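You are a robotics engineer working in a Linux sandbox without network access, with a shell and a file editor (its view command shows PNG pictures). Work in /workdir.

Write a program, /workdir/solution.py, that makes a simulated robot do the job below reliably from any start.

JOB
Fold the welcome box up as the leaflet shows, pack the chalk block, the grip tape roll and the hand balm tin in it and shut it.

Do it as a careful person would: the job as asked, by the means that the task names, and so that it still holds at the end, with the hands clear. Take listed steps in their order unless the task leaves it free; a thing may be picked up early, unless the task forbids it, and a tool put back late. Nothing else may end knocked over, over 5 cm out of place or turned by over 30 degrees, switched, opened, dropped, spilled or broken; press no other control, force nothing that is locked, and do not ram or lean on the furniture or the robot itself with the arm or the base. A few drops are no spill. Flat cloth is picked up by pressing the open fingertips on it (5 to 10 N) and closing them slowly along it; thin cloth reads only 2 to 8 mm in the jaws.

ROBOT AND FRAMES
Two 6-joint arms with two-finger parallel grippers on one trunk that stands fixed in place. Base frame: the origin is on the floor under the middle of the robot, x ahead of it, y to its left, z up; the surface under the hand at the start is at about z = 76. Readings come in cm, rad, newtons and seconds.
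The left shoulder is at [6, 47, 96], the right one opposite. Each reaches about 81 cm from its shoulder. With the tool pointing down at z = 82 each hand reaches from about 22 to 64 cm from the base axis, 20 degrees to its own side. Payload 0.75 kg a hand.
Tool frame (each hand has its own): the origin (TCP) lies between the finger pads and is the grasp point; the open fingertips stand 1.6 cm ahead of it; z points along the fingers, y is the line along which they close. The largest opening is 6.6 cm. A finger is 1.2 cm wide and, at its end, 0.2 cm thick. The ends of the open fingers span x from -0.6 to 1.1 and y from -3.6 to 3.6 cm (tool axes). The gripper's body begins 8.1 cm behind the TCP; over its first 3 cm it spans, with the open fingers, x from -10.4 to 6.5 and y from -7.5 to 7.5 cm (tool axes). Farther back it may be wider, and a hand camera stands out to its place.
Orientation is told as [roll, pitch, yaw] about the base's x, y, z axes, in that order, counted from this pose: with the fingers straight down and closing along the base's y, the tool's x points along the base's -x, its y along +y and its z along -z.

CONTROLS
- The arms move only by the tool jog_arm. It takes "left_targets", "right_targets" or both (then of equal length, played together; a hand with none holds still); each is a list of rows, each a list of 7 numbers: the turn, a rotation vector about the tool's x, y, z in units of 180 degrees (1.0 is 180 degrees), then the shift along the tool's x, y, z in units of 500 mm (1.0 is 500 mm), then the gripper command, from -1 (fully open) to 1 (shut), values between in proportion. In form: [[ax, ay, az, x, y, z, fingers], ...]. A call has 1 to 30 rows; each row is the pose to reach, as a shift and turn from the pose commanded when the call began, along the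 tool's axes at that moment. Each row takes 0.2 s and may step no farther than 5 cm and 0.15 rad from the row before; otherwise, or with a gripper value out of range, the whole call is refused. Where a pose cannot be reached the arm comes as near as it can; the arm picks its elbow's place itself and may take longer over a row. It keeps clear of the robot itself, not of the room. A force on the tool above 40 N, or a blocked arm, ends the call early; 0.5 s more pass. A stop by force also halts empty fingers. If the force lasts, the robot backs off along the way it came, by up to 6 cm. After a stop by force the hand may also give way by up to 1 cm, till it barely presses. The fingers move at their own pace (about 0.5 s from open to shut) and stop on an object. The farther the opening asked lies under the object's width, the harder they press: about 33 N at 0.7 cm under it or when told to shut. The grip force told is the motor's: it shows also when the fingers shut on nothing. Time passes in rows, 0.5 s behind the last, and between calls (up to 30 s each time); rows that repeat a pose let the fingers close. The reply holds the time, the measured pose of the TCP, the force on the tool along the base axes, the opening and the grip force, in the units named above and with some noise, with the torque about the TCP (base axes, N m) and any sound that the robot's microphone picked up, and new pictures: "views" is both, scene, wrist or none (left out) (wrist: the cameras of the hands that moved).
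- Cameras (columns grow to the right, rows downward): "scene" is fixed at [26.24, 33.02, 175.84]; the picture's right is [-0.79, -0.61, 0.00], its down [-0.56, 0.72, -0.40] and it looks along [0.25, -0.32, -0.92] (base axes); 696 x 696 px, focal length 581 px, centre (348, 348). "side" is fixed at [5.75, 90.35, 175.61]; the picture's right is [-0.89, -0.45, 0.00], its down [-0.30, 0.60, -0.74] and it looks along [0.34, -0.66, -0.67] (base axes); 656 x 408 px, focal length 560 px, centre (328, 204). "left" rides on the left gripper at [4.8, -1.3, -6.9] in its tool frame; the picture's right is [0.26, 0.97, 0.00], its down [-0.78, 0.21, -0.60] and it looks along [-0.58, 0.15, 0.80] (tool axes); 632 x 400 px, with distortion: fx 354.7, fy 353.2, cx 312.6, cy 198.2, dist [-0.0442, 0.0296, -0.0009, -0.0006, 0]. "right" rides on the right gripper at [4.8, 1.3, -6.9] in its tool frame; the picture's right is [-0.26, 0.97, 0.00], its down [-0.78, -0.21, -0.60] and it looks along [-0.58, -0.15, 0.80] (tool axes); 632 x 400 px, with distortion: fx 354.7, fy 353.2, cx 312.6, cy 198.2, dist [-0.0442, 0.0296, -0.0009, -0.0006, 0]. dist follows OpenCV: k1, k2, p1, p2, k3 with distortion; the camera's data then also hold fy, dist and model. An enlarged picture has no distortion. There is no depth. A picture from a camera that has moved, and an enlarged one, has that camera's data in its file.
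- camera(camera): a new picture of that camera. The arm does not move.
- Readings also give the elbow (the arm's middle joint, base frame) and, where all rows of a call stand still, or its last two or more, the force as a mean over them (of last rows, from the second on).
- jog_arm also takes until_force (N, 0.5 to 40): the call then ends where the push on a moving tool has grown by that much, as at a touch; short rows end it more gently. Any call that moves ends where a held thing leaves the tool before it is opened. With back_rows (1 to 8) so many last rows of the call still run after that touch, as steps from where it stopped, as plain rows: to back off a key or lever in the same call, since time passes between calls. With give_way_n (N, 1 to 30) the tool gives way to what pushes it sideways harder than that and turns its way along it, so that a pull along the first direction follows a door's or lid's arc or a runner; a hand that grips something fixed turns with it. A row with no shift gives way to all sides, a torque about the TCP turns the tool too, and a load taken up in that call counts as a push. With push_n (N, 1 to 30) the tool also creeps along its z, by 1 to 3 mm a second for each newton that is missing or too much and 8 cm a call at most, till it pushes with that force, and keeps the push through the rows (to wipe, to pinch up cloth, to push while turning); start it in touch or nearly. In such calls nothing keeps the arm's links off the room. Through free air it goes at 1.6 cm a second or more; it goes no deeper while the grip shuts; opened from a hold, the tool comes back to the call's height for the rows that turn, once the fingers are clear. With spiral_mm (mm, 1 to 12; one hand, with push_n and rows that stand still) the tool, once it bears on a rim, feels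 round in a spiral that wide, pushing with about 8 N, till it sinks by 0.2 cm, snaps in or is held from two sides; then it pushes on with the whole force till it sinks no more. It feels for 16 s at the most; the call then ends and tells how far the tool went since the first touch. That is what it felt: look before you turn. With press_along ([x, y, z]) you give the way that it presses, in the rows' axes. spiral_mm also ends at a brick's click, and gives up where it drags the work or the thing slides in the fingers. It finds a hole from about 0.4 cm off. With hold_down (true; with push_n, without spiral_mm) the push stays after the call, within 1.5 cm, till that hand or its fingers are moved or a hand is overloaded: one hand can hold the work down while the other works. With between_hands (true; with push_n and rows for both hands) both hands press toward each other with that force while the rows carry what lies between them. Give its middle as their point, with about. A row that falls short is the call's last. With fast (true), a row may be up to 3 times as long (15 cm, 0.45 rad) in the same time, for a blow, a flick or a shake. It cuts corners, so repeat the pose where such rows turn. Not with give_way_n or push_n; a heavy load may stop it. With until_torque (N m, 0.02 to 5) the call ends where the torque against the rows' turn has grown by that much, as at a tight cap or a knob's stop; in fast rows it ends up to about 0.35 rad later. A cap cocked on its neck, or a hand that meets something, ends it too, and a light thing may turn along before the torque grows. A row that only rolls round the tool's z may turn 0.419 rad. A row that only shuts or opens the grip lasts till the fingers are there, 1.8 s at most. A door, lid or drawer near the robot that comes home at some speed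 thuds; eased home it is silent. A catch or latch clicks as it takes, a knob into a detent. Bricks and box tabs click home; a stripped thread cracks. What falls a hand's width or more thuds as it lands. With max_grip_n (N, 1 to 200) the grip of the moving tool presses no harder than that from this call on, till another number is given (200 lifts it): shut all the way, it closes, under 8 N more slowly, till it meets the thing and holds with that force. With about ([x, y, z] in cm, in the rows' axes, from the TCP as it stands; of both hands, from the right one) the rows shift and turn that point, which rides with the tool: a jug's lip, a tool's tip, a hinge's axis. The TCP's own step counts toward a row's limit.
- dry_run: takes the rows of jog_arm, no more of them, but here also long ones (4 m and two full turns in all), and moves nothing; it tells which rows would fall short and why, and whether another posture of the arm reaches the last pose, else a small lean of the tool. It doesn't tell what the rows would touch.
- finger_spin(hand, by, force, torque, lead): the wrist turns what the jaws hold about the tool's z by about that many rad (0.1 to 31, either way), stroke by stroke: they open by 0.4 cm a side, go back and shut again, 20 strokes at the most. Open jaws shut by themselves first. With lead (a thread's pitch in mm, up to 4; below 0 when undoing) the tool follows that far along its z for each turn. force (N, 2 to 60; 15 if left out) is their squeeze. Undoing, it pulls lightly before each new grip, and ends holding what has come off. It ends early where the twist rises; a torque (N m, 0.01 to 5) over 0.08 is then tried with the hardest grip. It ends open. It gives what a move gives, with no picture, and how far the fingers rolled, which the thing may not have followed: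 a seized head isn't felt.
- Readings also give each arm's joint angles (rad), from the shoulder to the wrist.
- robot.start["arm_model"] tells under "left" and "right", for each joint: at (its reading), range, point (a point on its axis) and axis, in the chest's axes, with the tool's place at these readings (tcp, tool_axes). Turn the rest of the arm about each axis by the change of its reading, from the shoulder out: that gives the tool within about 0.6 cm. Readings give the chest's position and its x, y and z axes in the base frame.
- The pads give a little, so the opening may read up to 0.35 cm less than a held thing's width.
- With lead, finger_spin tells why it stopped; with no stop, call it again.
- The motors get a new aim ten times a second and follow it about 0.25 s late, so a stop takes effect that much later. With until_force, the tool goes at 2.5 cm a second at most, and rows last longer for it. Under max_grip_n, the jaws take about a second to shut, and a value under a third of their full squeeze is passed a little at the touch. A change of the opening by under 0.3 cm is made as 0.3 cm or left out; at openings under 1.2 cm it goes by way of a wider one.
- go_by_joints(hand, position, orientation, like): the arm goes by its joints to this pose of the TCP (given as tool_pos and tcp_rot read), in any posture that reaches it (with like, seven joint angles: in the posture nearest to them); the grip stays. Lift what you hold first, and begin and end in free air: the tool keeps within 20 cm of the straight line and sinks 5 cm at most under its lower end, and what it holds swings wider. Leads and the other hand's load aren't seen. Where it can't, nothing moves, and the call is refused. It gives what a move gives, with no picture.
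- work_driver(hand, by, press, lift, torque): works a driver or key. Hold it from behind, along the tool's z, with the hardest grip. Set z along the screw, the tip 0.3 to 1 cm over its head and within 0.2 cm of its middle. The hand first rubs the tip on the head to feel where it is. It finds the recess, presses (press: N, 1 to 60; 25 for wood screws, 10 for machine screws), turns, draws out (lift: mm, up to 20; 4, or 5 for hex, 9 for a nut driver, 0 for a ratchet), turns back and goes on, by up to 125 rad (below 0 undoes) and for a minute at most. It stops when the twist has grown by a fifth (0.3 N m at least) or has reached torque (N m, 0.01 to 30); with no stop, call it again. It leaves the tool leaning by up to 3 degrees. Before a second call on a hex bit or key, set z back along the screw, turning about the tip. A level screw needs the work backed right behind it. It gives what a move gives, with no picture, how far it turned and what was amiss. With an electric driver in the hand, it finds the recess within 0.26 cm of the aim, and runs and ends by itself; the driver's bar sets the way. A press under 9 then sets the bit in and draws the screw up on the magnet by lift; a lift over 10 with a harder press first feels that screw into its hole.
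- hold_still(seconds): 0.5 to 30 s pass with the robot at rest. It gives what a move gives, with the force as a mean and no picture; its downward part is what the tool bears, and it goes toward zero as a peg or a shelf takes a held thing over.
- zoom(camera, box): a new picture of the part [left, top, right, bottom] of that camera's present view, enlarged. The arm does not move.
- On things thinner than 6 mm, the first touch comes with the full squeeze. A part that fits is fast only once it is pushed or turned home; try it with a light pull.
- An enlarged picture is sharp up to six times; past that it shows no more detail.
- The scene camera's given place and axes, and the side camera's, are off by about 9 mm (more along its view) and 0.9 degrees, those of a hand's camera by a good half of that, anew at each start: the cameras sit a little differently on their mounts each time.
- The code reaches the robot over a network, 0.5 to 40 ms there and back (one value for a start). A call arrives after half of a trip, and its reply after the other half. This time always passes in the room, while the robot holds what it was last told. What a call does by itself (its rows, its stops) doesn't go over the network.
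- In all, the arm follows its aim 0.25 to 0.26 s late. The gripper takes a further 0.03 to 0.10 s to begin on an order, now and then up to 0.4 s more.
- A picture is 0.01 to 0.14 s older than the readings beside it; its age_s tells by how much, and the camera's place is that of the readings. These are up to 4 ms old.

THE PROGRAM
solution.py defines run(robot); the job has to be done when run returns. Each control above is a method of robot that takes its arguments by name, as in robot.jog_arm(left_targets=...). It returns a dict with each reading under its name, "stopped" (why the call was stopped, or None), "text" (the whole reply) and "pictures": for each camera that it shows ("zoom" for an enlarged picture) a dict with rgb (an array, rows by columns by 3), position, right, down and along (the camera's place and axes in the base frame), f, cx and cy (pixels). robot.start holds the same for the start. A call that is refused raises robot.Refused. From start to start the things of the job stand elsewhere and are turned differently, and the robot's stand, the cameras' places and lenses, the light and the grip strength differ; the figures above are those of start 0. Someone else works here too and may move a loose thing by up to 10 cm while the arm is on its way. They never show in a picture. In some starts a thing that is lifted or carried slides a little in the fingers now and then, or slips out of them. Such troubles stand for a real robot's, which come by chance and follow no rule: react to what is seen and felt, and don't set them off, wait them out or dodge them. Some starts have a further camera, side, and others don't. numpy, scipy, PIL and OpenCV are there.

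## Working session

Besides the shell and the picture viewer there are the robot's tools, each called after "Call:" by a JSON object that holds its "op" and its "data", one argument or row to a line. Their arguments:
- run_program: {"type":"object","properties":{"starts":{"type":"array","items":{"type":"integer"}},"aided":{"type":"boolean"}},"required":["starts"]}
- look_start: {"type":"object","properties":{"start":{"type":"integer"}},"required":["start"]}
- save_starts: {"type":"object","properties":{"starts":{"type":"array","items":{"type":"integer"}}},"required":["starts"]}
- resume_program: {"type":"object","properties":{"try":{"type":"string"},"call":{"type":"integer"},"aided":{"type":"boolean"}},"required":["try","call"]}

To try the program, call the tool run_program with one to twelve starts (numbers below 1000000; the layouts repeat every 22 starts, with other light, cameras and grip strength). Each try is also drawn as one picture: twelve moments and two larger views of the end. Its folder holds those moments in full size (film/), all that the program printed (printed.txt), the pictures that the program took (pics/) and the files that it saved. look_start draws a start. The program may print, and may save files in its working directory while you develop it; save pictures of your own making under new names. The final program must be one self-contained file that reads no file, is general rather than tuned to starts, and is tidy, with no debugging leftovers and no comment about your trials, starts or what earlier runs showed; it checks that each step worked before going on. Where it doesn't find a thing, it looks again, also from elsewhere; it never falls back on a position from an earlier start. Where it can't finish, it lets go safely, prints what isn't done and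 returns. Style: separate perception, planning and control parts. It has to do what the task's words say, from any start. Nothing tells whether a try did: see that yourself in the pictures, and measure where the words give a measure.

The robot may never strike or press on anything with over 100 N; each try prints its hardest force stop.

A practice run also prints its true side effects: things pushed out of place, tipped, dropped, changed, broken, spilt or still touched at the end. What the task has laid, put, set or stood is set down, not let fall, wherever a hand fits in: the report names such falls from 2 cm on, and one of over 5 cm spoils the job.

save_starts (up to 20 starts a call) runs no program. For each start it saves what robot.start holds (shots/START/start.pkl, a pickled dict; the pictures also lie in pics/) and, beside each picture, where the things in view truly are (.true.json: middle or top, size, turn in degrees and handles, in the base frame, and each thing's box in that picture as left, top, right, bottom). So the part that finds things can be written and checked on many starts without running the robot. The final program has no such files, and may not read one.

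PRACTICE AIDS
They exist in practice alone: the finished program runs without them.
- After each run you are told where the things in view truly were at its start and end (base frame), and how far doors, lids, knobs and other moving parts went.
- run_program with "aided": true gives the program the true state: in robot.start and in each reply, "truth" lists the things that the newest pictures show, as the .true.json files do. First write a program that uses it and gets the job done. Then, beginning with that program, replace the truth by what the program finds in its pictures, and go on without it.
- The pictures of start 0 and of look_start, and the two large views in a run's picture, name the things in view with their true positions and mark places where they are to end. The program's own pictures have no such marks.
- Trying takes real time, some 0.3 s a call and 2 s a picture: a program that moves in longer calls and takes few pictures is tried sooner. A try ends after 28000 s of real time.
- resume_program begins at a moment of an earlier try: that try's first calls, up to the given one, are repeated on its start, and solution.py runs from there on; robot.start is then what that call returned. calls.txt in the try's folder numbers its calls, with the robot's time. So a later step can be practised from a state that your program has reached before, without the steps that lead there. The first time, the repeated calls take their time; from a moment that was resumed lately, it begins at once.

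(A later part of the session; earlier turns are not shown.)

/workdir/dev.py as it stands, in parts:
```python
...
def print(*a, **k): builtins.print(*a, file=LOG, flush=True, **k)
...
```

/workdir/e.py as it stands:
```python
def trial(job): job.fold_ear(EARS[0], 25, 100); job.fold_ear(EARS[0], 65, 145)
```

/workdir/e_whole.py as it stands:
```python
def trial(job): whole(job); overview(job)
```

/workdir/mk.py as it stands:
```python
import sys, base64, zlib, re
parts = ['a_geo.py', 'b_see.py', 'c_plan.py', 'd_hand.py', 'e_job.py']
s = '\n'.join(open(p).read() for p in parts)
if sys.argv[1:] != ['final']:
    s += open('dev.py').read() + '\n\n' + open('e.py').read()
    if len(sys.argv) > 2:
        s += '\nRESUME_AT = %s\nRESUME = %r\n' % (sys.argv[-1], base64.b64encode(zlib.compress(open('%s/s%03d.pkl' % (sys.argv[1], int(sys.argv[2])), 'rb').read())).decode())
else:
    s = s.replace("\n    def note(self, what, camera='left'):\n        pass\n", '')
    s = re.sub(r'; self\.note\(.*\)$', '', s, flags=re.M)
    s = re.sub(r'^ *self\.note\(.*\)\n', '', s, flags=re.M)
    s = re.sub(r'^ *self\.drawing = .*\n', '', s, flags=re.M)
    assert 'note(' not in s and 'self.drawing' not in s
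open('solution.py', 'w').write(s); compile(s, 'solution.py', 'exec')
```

Call:
{"op": "resume_program", "data": {
  "try": "089_start90",
  "call": 143,
  "aided": true
}}

```text
start 90: the program ran to its end; ended at 415 s after 28 calls; force stops 0; side effects: none; picture: runs/103_start90/film.png
truly, at the start (base frame, cm): welcome box middle [50.2, 23.1, 76.1], turned 0.0 degrees; chalk block middle [35.0, -9.4, 78.3], turned 15.0 degrees; welcome box inside top [50.2, 23.3, 76.3], turned 0.0 degrees; grip tape roll middle [43.8, -7.6, 78.1], turned 11.0 degrees; hand balm tin middle [52.6, -5.8, 78.1], turned 11.0 degrees; goods board middle [43.8, -7.6, 76.4], turned 11.0 degrees; table box left latch middle [58.7, -22.7, 87.9], turned to 148.0 degrees (shut 0.0, open 150.0); welcome box left front ear middle [39.4, 13.5, 76.1], turned to -0.0 degrees (shut 90.0, open 0.0); welcome box inner wall middle [50.3, 8.9, 76.1], turned to 0.0 degrees (shut 90.0, open 0.0); welcome box wall top middle [50.2, 11.3, 76.1], turned to 0.0 degrees (shut 90.0, open 0.0); welcome box left side middle [39.3, 23.0, 76.1], turned to 0.0 degrees (shut 90.0, open 0.0); welcome box front wall middle [50.2, 13.8, 76.1], turned to -0.0 degrees (shut 90.0, open 0.0); welcome box left back ear middle [39.3, 32.3, 76.1], turned to 0.0 degrees (shut 90.0, open 0.0); welcome box back wall middle [50.1, 32.4, 76.1], turned to -0.0 degrees (shut 90.0, open 0.0); storage box middle [59.0, -40.0, 84.0], turned -89.0 degrees; welcome box right front ear middle [61.0, 13.7, 76.1], turned to -0.0 degrees (shut 90.0, open 0.0)
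truly, at the end (base frame, cm): welcome box middle [33.1, 31.5, 76.1], turned -7.0 degrees; chalk block middle [35.0, -9.4, 78.3], turned 15.0 degrees; welcome box inside top [33.2, 31.6, 76.3], turned -7.0 degrees; grip tape roll middle [43.8, -7.6, 78.1], turned 11.0 degrees; hand balm tin middle [52.6, -5.8, 78.1], turned 11.0 degrees; welcome box left front ear middle [25.5, 24.9, 79.0], turned to 75.7 degrees (shut 90.0, open 0.0); welcome box left side middle [23.9, 32.7, 78.2], turned to 72.8 degrees (shut 90.0, open 0.0); welcome box front wall middle [31.9, 22.2, 76.2], turned to 0.0 degrees (shut 90.0, open 0.0); welcome box wall top middle [31.6, 19.8, 76.2], turned to -0.0 degrees (shut 90.0, open 0.0); welcome box right side middle [42.1, 30.3, 78.3], turned to 80.9 degrees (shut 90.0, open 0.0); welcome box left back ear middle [25.1, 41.8, 78.2], turned to -0.5 degrees (shut 90.0, open 0.0); welcome box right front ear middle [40.9, 20.9, 78.3], turned to -0.7 degrees (shut 90.0, open 0.0); welcome box inner wall middle [31.3, 17.3, 76.2], turned to -0.0 degrees (shut 90.0, open 0.0); welcome box back wall middle [34.3, 40.7, 76.1], turned to 0.0 degrees (shut 90.0, open 0.0); welcome box right back ear middle [43.3, 39.5, 78.3], turned to -0.7 degrees (shut 90.0, open 0.0); welcome box lid middle [35.5, 49.4, 76.1], turned to -0.0 degrees (shut 90.0, open 0.0)
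truly, parts that move: table box left latch turns from 0 (shut) to 150 (open) degrees: 148 at the start, 148 to 148 on the way, 148 at the end; welcome box left front ear turns from 90 (shut) to 0 (open) degrees: -0 at the start, -8.3 to 144.3 on the way, 75.7 at the end; welcome box inner wall turns from 90 (shut) to 0 (open) degrees: 0 at the start, 0 to 0 on the way, -0 at the end; welcome box wall top turns from 90 (shut) to 0 (open) degrees: 0 at the start, 0 to 0 on the way, -0 at the end; welcome box left side turns from 90 (shut) to 0 (open) degrees: 0 at the start, 0 to 139.5 on the way, 72.8 at the end; welcome box front wall turns from 90 (shut) to 0 (open) degrees: -0 at the start, -0 to 0.2 on the way, 0 at the end; welcome box left back ear turns from 90 (shut) to 0 (open) degrees: 0 at the start, -8.3 to 0.1 on the way, -0.5 at the end; welcome box back wall turns from 90 (shut) to 0 (open) degrees: -0 at the start, -0.3 to 0.2 on the way, 0 at the end
```

```bash
cd /workdir && grep -v ' lag ' runs/103_start90/log.txt | cut -c1-170; python3 mk.py runs/089_start81 158
```

```text
resume off [-0.1   0.37  0.  ] 0 {}
151 note bent to 100 [33.3, 30.8, 76.1] -6.0 0 lfe=98 ls=77 rs=81
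156 t378 see left ok [123 124] [34.2 30.9 -6.8] ls=75 lfe=50 rs=81 | true [33.2, 31.2] -7.0  lfe=50 ls=74 rs=81
162 note bent to 145 [33.2, 31.0, 76.1] -6.0 0 lfe=144 ls=73 rs=81
168 t403 see scene ok [328 332] [34.2 31.1 -7.6] ls=73 lfe=75 rs=81 | true [33.1, 31.5] -7.0  
171 t415 see left ok [117 118] [34.1 31.2 -7.6] ls=73 lfe=76 rs=82 | true [33.1, 31.5] -7.0  lfe=76 ls=73 rs=81
```

Call:
{"op": "resume_program", "data": {
  "try": "089_start81",
  "call": 158,
  "aided": true
}}

```text
start 81: the program ran to its end; ended at 457 s after 24 calls; force stops 1, the hardest at 40 N; side effects: none; picture: runs/104_start81/film.png
truly, at the start (base frame, cm): welcome box middle [48.0, 20.6, 76.1], turned -19.0 degrees; chalk block middle [42.1, -17.3, 78.3], turned 49.0 degrees; welcome box inside top [48.0, 20.8, 76.3], turned -19.0 degrees; grip tape roll middle [48.5, -10.9, 78.1], turned 45.0 degrees; hand balm tin middle [54.9, -4.6, 78.1], turned 45.0 degrees; welcome box back wall middle [51.1, 29.4, 76.1], turned to -0.0 degrees (shut 90.0, open 0.0); welcome box left back ear middle [40.9, 33.0, 76.1], turned to 0.0 degrees (shut 90.0, open 0.0); welcome box left side middle [37.8, 24.2, 76.1], turned to 0.0 degrees (shut 90.0, open 0.0); welcome box lid middle [54.0, 37.7, 76.1], turned to -0.0 degrees (shut 90.0, open 0.0); welcome box left lid wing middle [44.9, 41.3, 76.1], turned to 0.0 degrees (shut 90.0, open 0.0); welcome box right back ear middle [61.3, 25.8, 76.1], turned to 0.0 degrees (shut 90.0, open 0.0); goods board middle [48.5, -10.9, 76.4], turned 45.0 degrees; welcome box front wall middle [44.9, 11.8, 76.1], turned to -0.0 degrees (shut 90.0, open 0.0); welcome box right side middle [58.2, 17.0, 76.1], turned to 0.0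 degrees (shut 90.0, open 0.0); welcome box left front ear middle [34.6, 15.2, 76.1], turned to -0.0 degrees (shut 90.0, open 0.0); welcome box wall top middle [44.0, 9.5, 76.1], turned to 0.0 degrees (shut 90.0, open 0.0)
truly, at the end (base frame, cm): welcome box middle [34.2, 31.4, 76.2], turned -6.0 degrees; chalk block middle [42.1, -17.3, 78.3], turned 49.0 degrees; welcome box inside top [34.2, 31.5, 76.3], turned -6.0 degrees; grip tape roll middle [48.5, -10.9, 78.1], turned 45.0 degrees; hand balm tin middle [54.9, -4.6, 78.1], turned 45.0 degrees; welcome box left front ear middle [26.8, 24.5, 78.9], turned to 74.5 degrees (shut 90.0, open 0.0); welcome box left side middle [25.1, 32.3, 78.2], turned to 75.2 degrees (shut 90.0, open 0.0); welcome box front wall middle [33.3, 22.1, 76.2], turned to 0.1 degrees (shut 90.0, open 0.0); welcome box left back ear middle [25.8, 41.5, 78.2], turned to -5.4 degrees (shut 90.0, open 0.0); welcome box right side middle [43.2, 30.4, 78.3], turned to 79.9 degrees (shut 90.0, open 0.0); welcome box wall top middle [33.0, 19.6, 76.2], turned to 0.6 degrees (shut 90.0, open 0.0); welcome box back wall middle [35.2, 40.6, 76.2], turned to 0.0 degrees (shut 90.0, open 0.0); welcome box right front ear middle [42.3, 21.0, 78.3], turned to -1.3 degrees (shut 90.0, open 0.0); welcome box inner wall middle [32.8, 17.2, 76.2], turned to -0.0 degrees (shut 90.0, open 0.0); welcome box right back ear middle [44.2, 39.7, 78.2], turned to -1.3 degrees (shut 90.0, open 0.0); welcome box lid middle [36.1, 49.4, 76.2], turned to -0.0 degrees (shut 90.0, open 0.0)
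truly, parts that move: welcome box back wall turns from 90 (shut) to 0 (open) degrees: -0 at the start, -0 to 0.2 on the way, 0 at the end; welcome box left back ear turns from 90 (shut) to 0 (open) degrees: 0 at the start, -16.5 to 0 on the way, -5.4 at the end; welcome box left side turns from 90 (shut) to 0 (open) degrees: 0 at the start, 0 to 141.8 on the way, 75.2 at the end; welcome box lid turns from 90 (shut) to 0 (open) degrees: -0 at the start, -0.2 to -0 on the way, -0 at the end; welcome box left lid wing turns from 90 (shut) to 0 (open) degrees: 0 at the start, 0 to 0.1 on the way, 0.1 at the end; welcome box right back ear turns from 90 (shut) to 0 (open) degrees: 0 at the start, -1.6 to 0.4 on the way, -1.3 at the end; welcome box front wall turns from 90 (shut) to 0 (open) degrees: -0 at the start, -0 to 0.5 on the way, 0.1 at the end; welcome box right side turns from 90 (shut) to 0 (open) degrees: 0 at the start, 0 to 135 on the way, 79.9 at the end
```

```bash
cd /workdir && grep -v ' lag ' runs/104_start81/log.txt | cut -c1-170
```

```text
resume off [0.61 0.25 0.  ] 0 {}
166 note bent to 100 [34.3, 30.7, 76.1] -5.0 0 lfe=99 ls=79 lbe=-5 rs=80
171 t430 see left ok [117 117] [34.4 30.9 -5.7] ls=78 lfe=51 rs=80 | true [34.2, 31.2] -5.0  ls=77 lfe=50 lbe=-5 rs=80
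177 note bent to 145 [34.3, 31.0, 76.1] -5.0 0 lfe=141 ls=75 lbe=-5 rs=80
182 t457 see left ok [127 127] [34.4 31.1 -6.3] ls=76 lfe=75 rs=80 | true [34.2, 31.4] -6.0  lfe=74 ls=75 lbe=-5 rs=80
```

```bash
cd /workdir && cp e_whole.py e.py && python3 mk.py final && cat > t_moves.py <<'EOF'
import glob,re,numpy as np,collections
big=collections.defaultdict(list); cnt=collections.Counter(); tries=0
for f in sorted(glob.glob('runs/*/log.txt')):
    n=int(f.split('/')[1][:3])
    if n<84: continue
    t=open(f).read()
    if 'STAGE find_blank' not in t: continue
    tries+=1; last=None; act=None; stage=None
    for l in t.split('\n'):
        if l.startswith('== STAGE'): stage=l.split()[2]
        m=re.search(r'note ([a-z ]+\d*)',l)
        if m: act=m.group(1).strip()
        k=re.search(r'see .*true \[([-\d.]+), ([-\d.]+)\] ([-\d.]+)',l)
        if k:
            now=np.array(k.groups(),float)
            if act and last is not None:
                key=(stage,re.sub(r'bent to (\d+)',lambda m:'pinch' if int(m.group(1))<59 else 'sweep',act)); cnt[key]+=1
                d,a=np.hypot(*(now-last)[:2]),(now[2]-last[2]+180)%360-180
                if d>3.6 or abs(a)>10: big[key].append('%s@%s:%.0f/%.0f'%(f.split('/')[1].replace('_start',':'),l.split()[0],d,a))
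            act=None; last=now
print(tries)
for key in cnt: print(key,cnt[key],len(big[key]),' '.join(big[key][:9]))
EOF
python3 t_moves.py; grep -l 'tilt' runs/0[89]*/log.txt runs/101*/log.txt | wc -l; grep -h -o 'tilt[0-9]*' runs/0[89]*/log.txt runs/101*/log.txt | sort | uniq -c
```

```text
42
('fold_sides', 'pinch') 113 0 
('fold_sides', 'sweep') 245 38 084:67@114:4/-4 084:68@63:4/4 084:68@112:4/-5 084:71@63:4/3 084:71@123:4/-5 084:72@63:4/4 084:73@100:5/-5 084:75@67:4/3 084:75@133:4/-5
('fold_ears', 'sweep') 175 9 084:68@123:7/36 084:69@132:6/30 084:75@224:7/34 089:81@169:7/36 089:85@119:5/24 089:90@162:6/28 090:100@140:2/12 090:99@132:5/20 101:119@126:7/38
('fold_front', 'pinch') 84 0 
('fold_front', 'sweep') 219 1 090:107@185:5/0
('roll_over', 'squeezed 0') 44 1 090:100@388:8/-6
('fold_lid_flaps', 'pinch') 167 0 
('fold_lid_flaps', 'sweep') 172 0 
('raise_back', 'sweep') 106 0 
('raise_back', 'creased') 44 0 
('pack_all', 'laid') 127 1 090:109@624:14/-9
('shut', 'pressed') 51 1 084:74@700:9/26
('roll_over', 'squeezed 1') 2 0 
('roll_over', 'on it') 4 0 
('roll_over', 'squeezed 2') 5 0 
('shut', 'deeper') 5 1 090:109@714:6/6
('roll_over', 'squeezed 3') 1 0 
('fold_sides', 'edge 30') 5 5 101:119@26:7/-4 101:141@26:8/-4 101:163@26:8/-4 101:75@26:7/-3 101:9@26:7/-3
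0
```

```bash
cd /workdir && mkdir -p old/v105 && cp solution.py a_geo.py b_see.py c_plan.py d_hand.py e_job.py old/v105/ && diff old/v100/solution.py solution.py
```

```text
549a550,556
>     def near_edge(self):
>         """How far ahead the table begins: at the last step from dark to light that runs all along the left arm's place."""
>         (x, y), light = np.moveaxis(self.PLACES, 2, 0), np.log(self.rgb.mean(2) + 8)
>         rise = np.median((np.roll(light, -2, 0) - np.roll(light, 2, 0))[:, np.abs(y[0] - 30) < 20], 1)
>         steps = (rise > 0.25) & (rise >= np.roll(rise, 1)) & (x[:, 0] < 37)
>         return x[steps, 0].max(initial=20)
> 
1119,1120c1126,1127
<     """One tip stays on the base beside the side wall while the other finger carries an ear round towards it.
<     Returns the steps down to the card, and the steps of the stroke by the ear's angle."""
---
>     """One tip stays on the base beside the side wall, as near to the crease as the ear's swing allows, while the other
>     finger carries the ear round towards it. Returns the steps down to the card, and those of the stroke by the ear's angle."""
1124c1131
<     anchor, lean, half_width = np.array([-4.2, 2.1]), 6.0, 1.2
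---
>     anchor, lean, half_width = np.array([-np.interp(top, (100, 145), (2.4, 4.2)), 2.1]), 6.0, 1.2
1470c1477
<         self.clutter, self.goods, self.fallen = None, {}, set()
---
>         self.clutter, self.table_edge, self.goods, self.fallen = None, None, {}, set()
1494c1501
<         """Finds the flat blank, and what else is on the table."""
---
>         """Finds the flat blank, and what else is on the table. Returns the view from above."""
1500a1508
>         return view
1571a1580
> EARS = 'left front ear', 'left back ear', 'right front ear', 'right back ear'
1602c1611,1614
<         """Tows the box to this place unless it is within so many cm of it."""
---
>         """Tows the box to this place unless it is within so many cm of it. The more it may stray, the further it is kept
>         from the table's edge."""
>         nearest = self.table_edge + 7 + slack / 2
>         x = max(x, nearest + 3)
1604c1616,1617
<             if norm(self.box.origin[:2] - (x, y)) + abs(wrap(self.box.yaw - yaw)) / 4 <= slack:
---
>             astray = norm(self.box.origin[:2] - (x, y)) + abs(wrap(self.box.yaw - yaw)) / 4
>             if astray <= slack and self.box.origin[0] > nearest:
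1670c1683
<         self.survey()
---
>         overview = self.survey()
1672a1686
>         self.table_edge = TableMap(overview, self.tracker.pose_of(overview)).near_edge()
1687c1701,1702
<         for name in ('left front ear', 'left back ear', 'right front ear', 'right back ear'):
---
>         """The first ear begins with a short stroke on a long lever, which keeps the blank from swivelling."""
>         for name, least, top in [(EARS[0], 25, 100)] + [(name, 65, 145) for name in EARS]:
1689c1704
<             self.fold_ear(name, 65, 145)
---
>             self.fold_ear(name, least, top)
```

Call:
{"op": "run_program", "data": {
  "starts": [122,123,124,125,126,127,128,129,130,131,132,185]
}}

```text
start 122: the program ran to its end; ended at 1513 s after 581 calls; force stops 2, the hardest at 40 N; side effects: none; picture: runs/105_start122/film.png
truly, at the start (base frame, cm): welcome box middle [48.8, 24.9, 76.1], turned -34.0 degrees; chalk block middle [35.2, 2.5, 78.3], turned -78.0 degrees; welcome box inside top [48.9, 25.0, 76.3], turned -34.0 degrees; grip tape roll middle [36.5, -6.4, 78.1], turned -82.0 degrees; hand balm tin middle [37.8, -15.3, 78.1], turned -82.0 degrees; goods board middle [36.5, -6.4, 76.4], turned -82.0 degrees; welcome box inner wall middle [40.8, 13.1, 76.1], turned to 0.0 degrees (shut 90.0, open 0.0); welcome box left front ear middle [34.5, 23.1, 76.1], turned to -0.0 degrees (shut 90.0, open 0.0); welcome box wall top middle [42.1, 15.1, 76.1], turned to 0.0 degrees (shut 90.0, open 0.0); welcome box front wall middle [43.5, 17.2, 76.1], turned to -0.0 degrees (shut 90.0, open 0.0); table box left latch middle [63.7, -17.7, 87.9], turned to 148.0 degrees (shut 0.0, open 150.0); welcome box right front ear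 middle [52.4, 10.9, 76.1], turned to -0.0 degrees (shut 90.0, open 0.0); welcome box left side middle [39.9, 31.0, 76.1], turned to 0.0 degrees (shut 90.0, open 0.0); welcome box left back ear middle [45.1, 38.6, 76.1], turned to 0.0 degrees (shut 90.0, open 0.0); welcome box right side middle [57.7, 18.8, 76.1], turned to -0.0 degrees (shut 90.0, open 0.0); welcome box back wall middle [54.1, 32.6, 76.1], turned to -0.0 degrees (shut 90.0, open 0.0)
truly, at the end (base frame, cm): welcome box middle [40.3, 20.0, 76.1], turned -13.0 degrees; chalk block middle [40.8, 22.9, 77.7], turned -13.0 degrees; welcome box inside top [40.4, 20.2, 76.3], turned -13.0 degrees; grip tape roll middle [44.3, 17.8, 77.5], turned -35.0 degrees; hand balm tin middle [35.4, 19.8, 77.5], turned -49.0 degrees; teal t-shirt middle [39.8, -48.6, 79.0], its own corners (two of the hem, then the upper outer ends) [[32.1, -46.5, 76.2], [38.7, -51.4, 76.5], [38.6, -57.1, 76.1], [34.3, -39.6, 76.1]], the middle of its top edge [49.7, -51.0, 76.9], 18% lying open; kitchen scale tare button middle [54.4, -71.5, 77.9], slid to -0.0 (shut 0.0, open 0.2)
truly, parts that move: welcome box inner wall turns from 90 (shut) to 0 (open) degrees: 0 at the start, -1.1 to 107.6 on the way, 85.6 at the end; welcome box left front ear turns from 90 (shut) to 0 (open) degrees: -0 at the start, -14.2 to 138.8 on the way, 89.5 at the end; welcome box wall top turns from 90 (shut) to 0 (open) degrees: 0 at the start, 0 to 158.2 on the way, 93.8 at the end; welcome box front wall turns from 90 (shut) to 0 (open) degrees: -0 at the start, -0.2 to 92.1 on the way, 89.4 at the end; table box left latch turns from 0 (shut) to 150 (open) degrees: 148 at the start, 148 to 148 on the way, 148 at the end; welcome box right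 front ear turns from 90 (shut) to 0 (open) degrees: -0 at the start, -10 to 130.1 on the way, 89.5 at the end; welcome box left side turns from 90 (shut) to 0 (open) degrees: 0 at the start, 0 to 141.1 on the way, 89.7 at the end; welcome box left back ear turns from 90 (shut) to 0 (open) degrees: 0 at the start, -14.1 to 142.2 on the way, 89.3 at the end

start 123: the program ran to its end; ended at 1559 s after 586 calls; force stops 1, the hardest at 40 N; side effects: none; picture: runs/105_start123/film.png
truly, at the start (base frame, cm): welcome box middle [49.8, 17.1, 76.1], turned -2.0 degrees; chalk block middle [27.3, -16.8, 78.3], turned 82.0 degrees; welcome box inside top [49.8, 17.3, 76.3], turned -2.0 degrees; grip tape roll middle [29.2, -8.0, 78.1], turned 78.0 degrees; hand balm tin middle [31.1, 0.8, 78.1], turned 78.0 degrees; goods board middle [29.2, -8.0, 76.4], turned 78.0 degrees; welcome box left back ear middle [39.3, 26.7, 76.1], turned to 0.0 degrees (shut 90.0, open 0.0); welcome box left side middle [39.0, 17.5, 76.1], turned to 0.0 degrees (shut 90.0, open 0.0); welcome box back wall middle [50.1, 26.4, 76.1], turned to -0.0 degrees (shut 90.0, open 0.0); welcome box left lid wing middle [40.5, 35.8, 76.1], turned to 0.0 degrees (shut 90.0, open 0.0); welcome box left front ear middle [38.7, 7.9, 76.1], turned to -0.0 degrees (shut 90.0, open 0.0); welcome box inner wall middle [49.3, 2.9, 76.1], turned to 0.0 degrees (shut 90.0, open 0.0); welcome box lid middle [50.3, 35.2, 76.1], turned to -0.0 degrees (shut 90.0, open 0.0); welcome box wall top middle [49.4, 5.3, 76.1], turned to 0.0 degrees (shut 90.0, open 0.0); table box left latch middle [58.7, -22.7, 87.9], turned to 148.0 degrees (shut 0.0, open 150.0); welcome box front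 wall middle [49.5, 7.8, 76.1], turned to -0.0 degrees (shut 90.0, open 0.0)
truly, at the end (base frame, cm): welcome box middle [40.1, 20.2, 76.2], turned -12.0 degrees; chalk block middle [40.4, 23.3, 77.7], turned 78.0 degrees; welcome box inside top [40.1, 20.4, 76.3], turned -12.0 degrees; grip tape roll middle [44.1, 18.3, 77.6], turned 131.0 degrees; hand balm tin middle [34.9, 20.1, 77.5], turned 125.0 degrees; teal t-shirt middle [34.8, -53.6, 79.0], its own corners (two of the hem, then the upper outer ends) [[27.1, -51.5, 76.2], [33.7, -56.4, 76.5], [33.6, -62.1, 76.1], [29.3, -44.6, 76.1]], the middle of its top edge [44.7, -56.0, 76.9], 18% lying open; kitchen scale middle [58.0, -71.0, 76.9], turned -90.0 degrees
truly, parts that move: welcome box left back ear turns from 90 (shut) to 0 (open) degrees: 0 at the start, -9.1 to 147.4 on the way, 89.3 at the end; welcome box left side turns from 90 (shut) to 0 (open) degrees: 0 at the start, 0 to 138.7 on the way, 89.8 at the end; welcome box back wall turns from 90 (shut) to 0 (open) degrees: -0 at the start, -1.1 to 90.6 on the way, 87.2 at the end; welcome box left lid wing turns from 90 (shut) to 0 (open) degrees: 0 at the start, 0 to 149.5 on the way, 87.5 at the end; welcome box left front ear turns from 90 (shut) to 0 (open) degrees: -0 at the start, -9.1 to 151.3 on the way, 89.5 at the end; welcome box inner wall turns from 90 (shut) to 0 (open) degrees: 0 at the start, -0.8 to 107.4 on the way, 84 at the end; welcome box lid turns from 90 (shut) to 0 (open) degrees: -0 at the start, -0.9 to 95.6 on the way, 95.6 at the end; welcome box wall top turns from 90 (shut) to 0 (open) degrees: 0 at the start, 0 to 158.3 on the way, 95.1 at the end

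start 124: the program ran to its end; ended at 1902 s after 734 calls; force stops 3, the hardest at 40 N; side effects: none; picture: runs/105_start124/film.png
truly, at the start (base frame, cm): welcome box middle [43.1, 10.0, 76.1], turned 15.0 degrees; chalk block middle [31.9, -15.8, 78.3], turned 9.0 degrees; welcome box inside top [43.0, 10.1, 76.3], turned 15.0 degrees; grip tape roll middle [40.8, -15.1, 78.1], turned 5.0 degrees; hand balm tin middle [49.8, -14.3, 78.1], turned 5.0 degrees; welcome box left side middle [32.6, 7.2, 76.1], turned to -0.0 degrees (shut 90.0, open 0.0); welcome box left back ear middle [30.3, 16.2, 76.1], turned to 0.0 degrees (shut 90.0, open 0.0); welcome box back wall middle [40.7, 19.0, 76.1], turned to -0.0 degrees (shut 90.0, open 0.0); welcome box left front ear middle [35.1, -2.0, 76.1], turned to -0.0 degrees (shut 90.0, open 0.0); welcome box left lid wing middle [28.9, 25.3, 76.1], turned to 0.0 degrees (shut 90.0, open 0.0); welcome box front wall middle [45.5, 1.0, 76.1], turned to -0.0 degrees (shut 90.0, open 0.0); welcome box lid middle [38.4, 27.5, 76.1], turned to -0.0 degrees (shut 90.0, open 0.0); welcome box wall top middle [46.1, -1.4, 76.1], turned to 0.0 degrees (shut 90.0, open 0.0); welcome box right side middle [53.5, 12.7, 76.1], turned to 0.0 degrees (shut 90.0, open 0.0); welcome box inner wall middle [46.7, -3.8, 76.1], turned to 0.0 degrees (shut 90.0, open 0.0); welcome box right back ear middle [51.1, 21.7, 76.1], turned to 0.0 degrees (shut 90.0, open 0.0)
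truly, at the end (base frame, cm): welcome box middle [41.7, 20.3, 76.2], turned -11.0 degrees; chalk block middle [42.2, 23.3, 77.7], turned 79.0 degrees; welcome box inside top [41.7, 20.4, 76.3], turned -11.0 degrees; grip tape roll middle [45.9, 18.3, 77.6], turned 41.0 degrees; hand balm tin middle [36.6, 20.1, 77.5], turned 47.0 degrees; teal t-shirt middle [34.8, -63.6, 79.0], its own corners (two of the hem, then the upper outer ends) [[27.1, -61.5, 76.2], [33.7, -66.4, 76.5], [33.6, -72.1, 76.1], [29.3, -54.6, 76.1]], the middle of its top edge [44.7, -66.0, 76.9], 18% lying open; kitchen scale tare button middle [49.4, -86.5, 77.9], slid to -0.0 (shut 0.0, open 0.2); kitchen scale middle [58.0, -81.0, 76.9], turned -90.0 degrees
truly, parts that move: welcome box left side turns from 90 (shut) to 0 (open) degrees: -0 at the start, -0 to 140.2 on the way, 89.8 at the end; welcome box left back ear turns from 90 (shut) to 0 (open) degrees: 0 at the start, -12.3 to 140 on the way, 89.3 at the end; welcome box back wall turns from 90 (shut) to 0 (open) degrees: -0 at the start, -1.1 to 90.6 on the way, 87.2 at the end; welcome box left front ear turns from 90 (shut) to 0 (open) degrees: -0 at the start, -12.3 to 142.8 on the way, 89.5 at the end; welcome box left lid wing turns from 90 (shut) to 0 (open) degrees: 0 at the start, 0 to 148.7 on the way, 87.5 at the end; welcome box front wall turns from 90 (shut) to 0 (open) degrees: -0 at the start, -0.2 to 89.8 on the way, 89.3 at the end; welcome box lid turns from 90 (shut) to 0 (open) degrees: -0 at the start, -0.2 to 94.8 on the way, 94.8 at the end; welcome box wall top turns from 90 (shut) to 0 (open) degrees: 0 at the start, 0 to 158.1 on the way, 95.1 at the end

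start 125: the program ran to its end; ended at 1635 s after 635 calls; force stops 2, the hardest at 40 N; side effects: none; picture: runs/105_start125/film.png
truly, at the start (base frame, cm): welcome box middle [48.0, 20.6, 76.1], turned -19.0 degrees; chalk block middle [42.1, -17.3, 78.3], turned 49.0 degrees; welcome box inside top [48.0, 20.8, 76.3], turned -19.0 degrees; grip tape roll middle [48.5, -10.9, 78.1], turned 45.0 degrees; hand balm tin middle [54.9, -4.6, 78.1], turned 45.0 degrees; goods board middle [48.5, -10.9, 76.4], turned 45.0 degrees; welcome box left front ear middle [34.6, 15.2, 76.1], turned to -0.0 degrees (shut 90.0, open 0.0); welcome box inner wall middle [43.2, 7.2, 76.1], turned to 0.0 degrees (shut 90.0, open 0.0); welcome box left side middle [37.8, 24.2, 76.1], turned to 0.0 degrees (shut 90.0, open 0.0); welcome box front wall middle [44.9, 11.8, 76.1], turned to -0.0 degrees (shut 90.0, open 0.0); welcome box wall top middle [44.0, 9.5, 76.1], turned to 0.0 degrees (shut 90.0, open 0.0); welcome box left back ear middle [40.9, 33.0, 76.1], turned to 0.0 degrees (shut 90.0, open 0.0); table box left latch middle [63.7, -27.7, 87.9], turned to 148.0 degrees (shut 0.0, open 150.0); welcome box right front ear middle [55.0, 8.0, 76.1], turned to -0.0 degrees (shut 90.0, open 0.0); welcome box back wall middle [51.1, 29.4, 76.1], turned to -0.0 degrees (shut 90.0, open 0.0); welcome box right side middle [58.2, 17.0, 76.1], turned to 0.0 degrees (shut 90.0, open 0.0)
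truly, at the end (base frame, cm): welcome box middle [41.1, 19.8, 76.1], turned -11.0 degrees; chalk block middle [41.3, 22.8, 77.7], turned 79.0 degrees; welcome box inside top [41.1, 20.0, 76.3], turned -11.0 degrees; grip tape roll middle [45.1, 17.8, 77.5], turned 83.0 degrees; hand balm tin middle [35.9, 19.6, 77.5], turned 84.0 degrees; teal t-shirt middle [39.8, -58.6, 79.0], its own corners (two of the hem, then the upper outer ends) [[32.1, -56.5, 76.2], [38.7, -61.4, 76.5], [38.6, -67.1, 76.1], [34.3, -49.6, 76.1]], the middle of its top edge [49.7, -61.0, 76.9], 18% lying open
truly, parts that move: welcome box left front ear turns from 90 (shut) to 0 (open) degrees: -0 at the start, -8.3 to 143.8 on the way, 89.5 at the end; welcome box inner wall turns from 90 (shut) to 0 (open) degrees: 0 at the start, -1.2 to 107.8 on the way, 88.9 at the end; welcome box left side turns from 90 (shut) to 0 (open) degrees: 0 at the start, 0 to 138.3 on the way, 89.5 at the end; welcome box front wall turns from 90 (shut) to 0 (open) degrees: -0 at the start, -0.2 to 89.9 on the way, 89.3 at the end; welcome box wall top turns from 90 (shut) to 0 (open) degrees: 0 at the start, 0 to 158 on the way, 90.2 at the end; welcome box left back ear turns from 90 (shut) to 0 (open) degrees: 0 at the start, -8.3 to 146.9 on the way, 89.7 at the end; table box left latch turns from 0 (shut) to 150 (open) degrees: 148 at the start, 148 to 148 on the way, 148 at the end; welcome box right front ear turns from 90 (shut) to 0 (open) degrees: -0 at the start, -8.1 to 133.9 on the way, 89.5 at the end

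start 126: the program ran to its end; ended at 1788 s after 696 calls; force stops 3, the hardest at 40 N; side effects: none; picture: runs/105_start126/film.png
truly, at the start (base frame, cm): welcome box middle [43.0, 14.1, 76.1], turned -8.0 degrees; chalk block middle [55.3, -6.1, 78.3], turned -159.0 degrees; welcome box inside top [43.0, 14.3, 76.3], turned -8.0 degrees; grip tape roll middle [46.7, -8.7, 78.1], turned -163.0 degrees; hand balm tin middle [38.1, -11.2, 78.1], turned -163.0 degrees; welcome box left side middle [32.3, 15.6, 76.1], turned to 0.0 degrees (shut 90.0, open 0.0); welcome box back wall middle [44.2, 23.3, 76.1], turned to -0.0 degrees (shut 90.0, open 0.0); welcome box left back ear middle [33.6, 24.7, 76.1], turned to 0.0 degrees (shut 90.0, open 0.0); welcome box front wall middle [41.7, 4.8, 76.1], turned to -0.0 degrees (shut 90.0, open 0.0); welcome box left front ear middle [31.0, 6.1, 76.1], turned to -0.0 degrees (shut 90.0, open 0.0); welcome box wall top middle [41.4, 2.4, 76.1], turned to 0.0 degrees (shut 90.0, open 0.0); welcome box right side middle [53.7, 12.6, 76.1], turned to 0.0 degrees (shut 90.0, open 0.0); welcome box lid middle [45.4, 32.0, 76.1], turned to -0.0 degrees (shut 90.0, open 0.0); welcome box right back ear middle [54.9, 21.8, 76.1], turned to 0.0 degrees (shut 90.0, open 0.0); welcome box inner wall middle [41.1, 0.0, 76.1], turned to 0.0 degrees (shut 90.0, open 0.0); welcome box left lid wing middle [35.8, 33.6, 76.1], turned to 0.0 degrees (shut 90.0, open 0.0)
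truly, at the end (base frame, cm): welcome box middle [42.1, 20.4, 76.2], turned -11.0 degrees; chalk block middle [42.3, 23.4, 77.7], turned -100.0 degrees; welcome box inside top [42.1, 20.5, 76.3], turned -11.0 degrees; grip tape roll middle [46.1, 18.4, 77.6], turned -128.0 degrees; hand balm tin middle [37.2, 20.0, 77.5], turned -114.0 degrees; teal t-shirt middle [34.8, -53.6, 79.0], its own corners (two of the hem, then the upper outer ends) [[27.1, -51.5, 76.2], [33.7, -56.4, 76.5], [33.6, -62.1, 76.1], [29.3, -44.6, 76.1]], the middle of its top edge [44.7, -56.0, 76.9], 18% lying open; table box right latch middle [59.3, -57.4, 87.9], turned to 148.0 degrees (shut 0.0, open 150.0); kitchen scale middle [58.0, -71.0, 76.9], turned -90.0 degrees
truly, parts that move: welcome box left side turns from 90 (shut) to 0 (open) degrees: 0 at the start, 0 to 140.8 on the way, 89.8 at the end; welcome box back wall turns from 90 (shut) to 0 (open) degrees: -0 at the start, -1.4 to 90.6 on the way, 87.2 at the end; welcome box left back ear turns from 90 (shut) to 0 (open) degrees: 0 at the start, -13.5 to 142.6 on the way, 89.3 at the end; welcome box front wall turns from 90 (shut) to 0 (open) degrees: -0 at the start, -0.2 to 89.7 on the way, 89.3 at the end; welcome box left front ear turns from 90 (shut) to 0 (open) degrees: -0 at the start, -13.6 to 144.4 on the way, 89.5 at the end; welcome box wall top turns from 90 (shut) to 0 (open) degrees: 0 at the start, 0 to 158.3 on the way, 95.1 at the end; welcome box right side turns from 90 (shut) to 0 (open) degrees: 0 at the start, 0 to 138.1 on the way, 89.8 at the end; welcome box lid turns from 90 (shut) to 0 (open) degrees: -0 at the start, -0.2 to 95.6 on the way, 95.6 at the end

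start 127: the program ran to its end; ended at 1531 s after 579 calls; force stops 1, the hardest at 40 N; side effects: none; picture: runs/105_start127/film.png
truly, at the start (base frame, cm): welcome box middle [43.9, 15.6, 76.1], turned -34.0 degrees; chalk block middle [49.5, -14.4, 78.3], turned 177.0 degrees; welcome box inside top [44.0, 15.7, 76.3], turned -34.0 degrees; grip tape roll middle [40.6, -13.3, 78.1], turned 173.0 degrees; hand balm tin middle [31.7, -12.2, 78.1], turned 173.0 degrees; goods board middle [40.6, -13.3, 76.4], turned 173.0 degrees; welcome box left front ear middle [29.6, 13.8, 76.1], turned to -0.0 degrees (shut 90.0, open 0.0); welcome box front wall middle [38.7, 7.8, 76.1], turned to -0.0 degrees (shut 90.0, open 0.0); welcome box wall top middle [37.3, 5.8, 76.1], turned to 0.0 degrees (shut 90.0, open 0.0); welcome box inner wall middle [35.9, 3.8, 76.1], turned to 0.0 degrees (shut 90.0, open 0.0); welcome box left side middle [35.0, 21.6, 76.1], turned to 0.0 degrees (shut 90.0, open 0.0); welcome box right front ear middle [47.5, 1.6, 76.1], turned to -0.0 degrees (shut 90.0, open 0.0); welcome box left back ear middle [40.2, 29.3, 76.1], turned to 0.0 degrees (shut 90.0, open 0.0); welcome box back wall middle [49.2, 23.3, 76.1], turned to -0.0 degrees (shut 90.0, open 0.0); welcome box right side middle [52.9, 9.5, 76.1], turned to -0.0 degrees (shut 90.0, open 0.0); table box left latch middle [58.7, -32.7, 87.9], turned to 148.0 degrees (shut 0.0, open 150.0)
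truly, at the end (base frame, cm): welcome box middle [41.0, 20.0, 76.1], turned -10.0 degrees; chalk block middle [41.2, 23.0, 77.7], turned -102.0 degrees; welcome box inside top [41.0, 20.2, 76.3], turned -10.0 degrees; grip tape roll middle [45.1, 17.9, 77.5], turned -152.0 degrees; hand balm tin middle [36.1, 19.5, 77.5], turned -131.0 degrees; teal t-shirt middle [34.8, -63.6, 79.0], its own corners (two of the hem, then the upper outer ends) [[27.1, -61.5, 76.2], [33.7, -66.4, 76.5], [33.6, -72.1, 76.1], [29.3, -54.6, 76.1]], the middle of its top edge [44.7, -66.0, 76.9], 18% lying open; table box right latch middle [59.3, -67.4, 87.9], turned to 148.0 degrees (shut 0.0, open 150.0); kitchen scale middle [58.0, -81.0, 76.9], turned -90.0 degrees
truly, parts that move: welcome box left front ear turns from 90 (shut) to 0 (open) degrees: -0 at the start, -11.1 to 146.7 on the way, 89.5 at the end; welcome box front wall turns from 90 (shut) to 0 (open) degrees: -0 at the start, -0.2 to 89.9 on the way, 89.4 at the end; welcome box wall top turns from 90 (shut) to 0 (open) degrees: 0 at the start, 0 to 158.8 on the way, 93.5 at the end; welcome box inner wall turns from 90 (shut) to 0 (open) degrees: 0 at the start, -1.1 to 108.7 on the way, 86.3 at the end; welcome box left side turns from 90 (shut) to 0 (open) degrees: 0 at the start, 0 to 139.7 on the way, 89.7 at the end; welcome box right front ear turns from 90 (shut) to 0 (open) degrees: -0 at the start, -12.9 to 135.8 on the way, 89.5 at the end; welcome box left back ear turns from 90 (shut) to 0 (open) degrees: 0 at the start, -11 to 143.9 on the way, 89.3 at the end; welcome box back wall turns from 90 (shut) to 0 (open) degrees: -0 at the start, -0.6 to 90.6 on the way, 87.2 at the end

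start 128: the program ran to its end; ended at 1585 s after 593 calls; force stops 0; side effects: none; picture: runs/105_start128/film.png
truly, at the start (base frame, cm): welcome box middle [44.4, 18.2, 76.1], turned -51.0 degrees; chalk block middle [50.7, -10.5, 78.3], turned -164.0 degrees; welcome box inside top [44.6, 18.4, 76.3], turned -51.0 degrees; grip tape roll middle [41.9, -12.4, 78.1], turned -168.0 degrees; hand balm tin middle [33.1, -14.3, 78.1], turned -168.0 degrees; welcome box wall top middle [35.3, 10.8, 76.1], turned to 0.0 degrees (shut 90.0, open 0.0); welcome box inner wall middle [33.4, 9.2, 76.1], turned to 0.0 degrees (shut 90.0, open 0.0); welcome box front wall middle [37.2, 12.3, 76.1], turned to -0.0 degrees (shut 90.0, open 0.0); welcome box left front ear middle [30.2, 20.6, 76.1], turned to -0.0 degrees (shut 90.0, open 0.0); welcome box left side middle [37.6, 26.6, 76.1], turned to -0.0 degrees (shut 90.0, open 0.0); welcome box right front ear middle [43.9, 3.9, 76.1], turned to 0.0 degrees (shut 90.0, open 0.0); goods board middle [41.9, -12.4, 76.4], turned -168.0 degrees; welcome box right side middle [51.3, 9.9, 76.1], turned to 0.0 degrees (shut 90.0, open 0.0); welcome box back wall middle [51.6, 24.1, 76.1], turned to -0.0 degrees (shut 90.0, open 0.0); table box left latch middle [58.7, -22.7, 87.9], turned to 148.0 degrees (shut 0.0, open 150.0); welcome box left back ear middle [44.8, 32.5, 76.1], turned to 0.0 degrees (shut 90.0, open 0.0)
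truly, at the end (base frame, cm): welcome box middle [40.9, 20.0, 76.2], turned -12.0 degrees; chalk block middle [41.0, 23.1, 77.7], turned -100.0 degrees; welcome box inside top [40.9, 20.2, 76.3], turned -12.0 degrees; grip tape roll middle [44.8, 18.2, 77.6], turned -133.0 degrees; hand balm tin middle [35.6, 19.8, 77.5], turned -113.0 degrees; teal t-shirt middle [34.8, -53.6, 79.0], its own corners (two of the hem, then the upper outer ends) [[27.1, -51.5, 76.2], [33.7, -56.4, 76.5], [33.6, -62.1, 76.1], [29.3, -44.6, 76.1]], the middle of its top edge [44.7, -56.0, 76.9], 18% lying open; kitchen scale tare button middle [49.4, -76.5, 77.9], slid to -0.0 (shut 0.0, open 0.2); table box right latch middle [59.3, -57.4, 87.9], turned to 148.0 degrees (shut 0.0, open 150.0); kitchen scale middle [58.0, -71.0, 76.9], turned -90.0 degrees
truly, parts that move: welcome box wall top turns from 90 (shut) to 0 (open) degrees: 0 at the start, 0 to 158 on the way, 95.2 at the end; welcome box inner wall turns from 90 (shut) to 0 (open) degrees: 0 at the start, -1.3 to 105.6 on the way, 83.8 at the end; welcome box front wall turns from 90 (shut) to 0 (open) degrees: -0 at the start, -0.2 to 89.8 on the way, 89.3 at the end; welcome box left front ear turns from 90 (shut) to 0 (open) degrees: -0 at the start, -8.2 to 147.3 on the way, 89.5 at the end; welcome box left side turns from 90 (shut) to 0 (open) degrees: -0 at the start, -0 to 137.9 on the way, 89.8 at the end; welcome box right front ear turns from 90 (shut) to 0 (open) degrees: 0 at the start, -12.6 to 135.1 on the way, 89.5 at the end; welcome box right side turns from 90 (shut) to 0 (open) degrees: 0 at the start, 0 to 140.4 on the way, 89.8 at the end; welcome box back wall turns from 90 (shut) to 0 (open) degrees: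 -0 at the start, -1.1 to 90.6 on the way, 87.2 at the end

start 129: the program ran to its end; ended at 1387 s after 540 calls; force stops 1, the hardest at 40 N; side effects: none; picture: runs/105_start129/film.png
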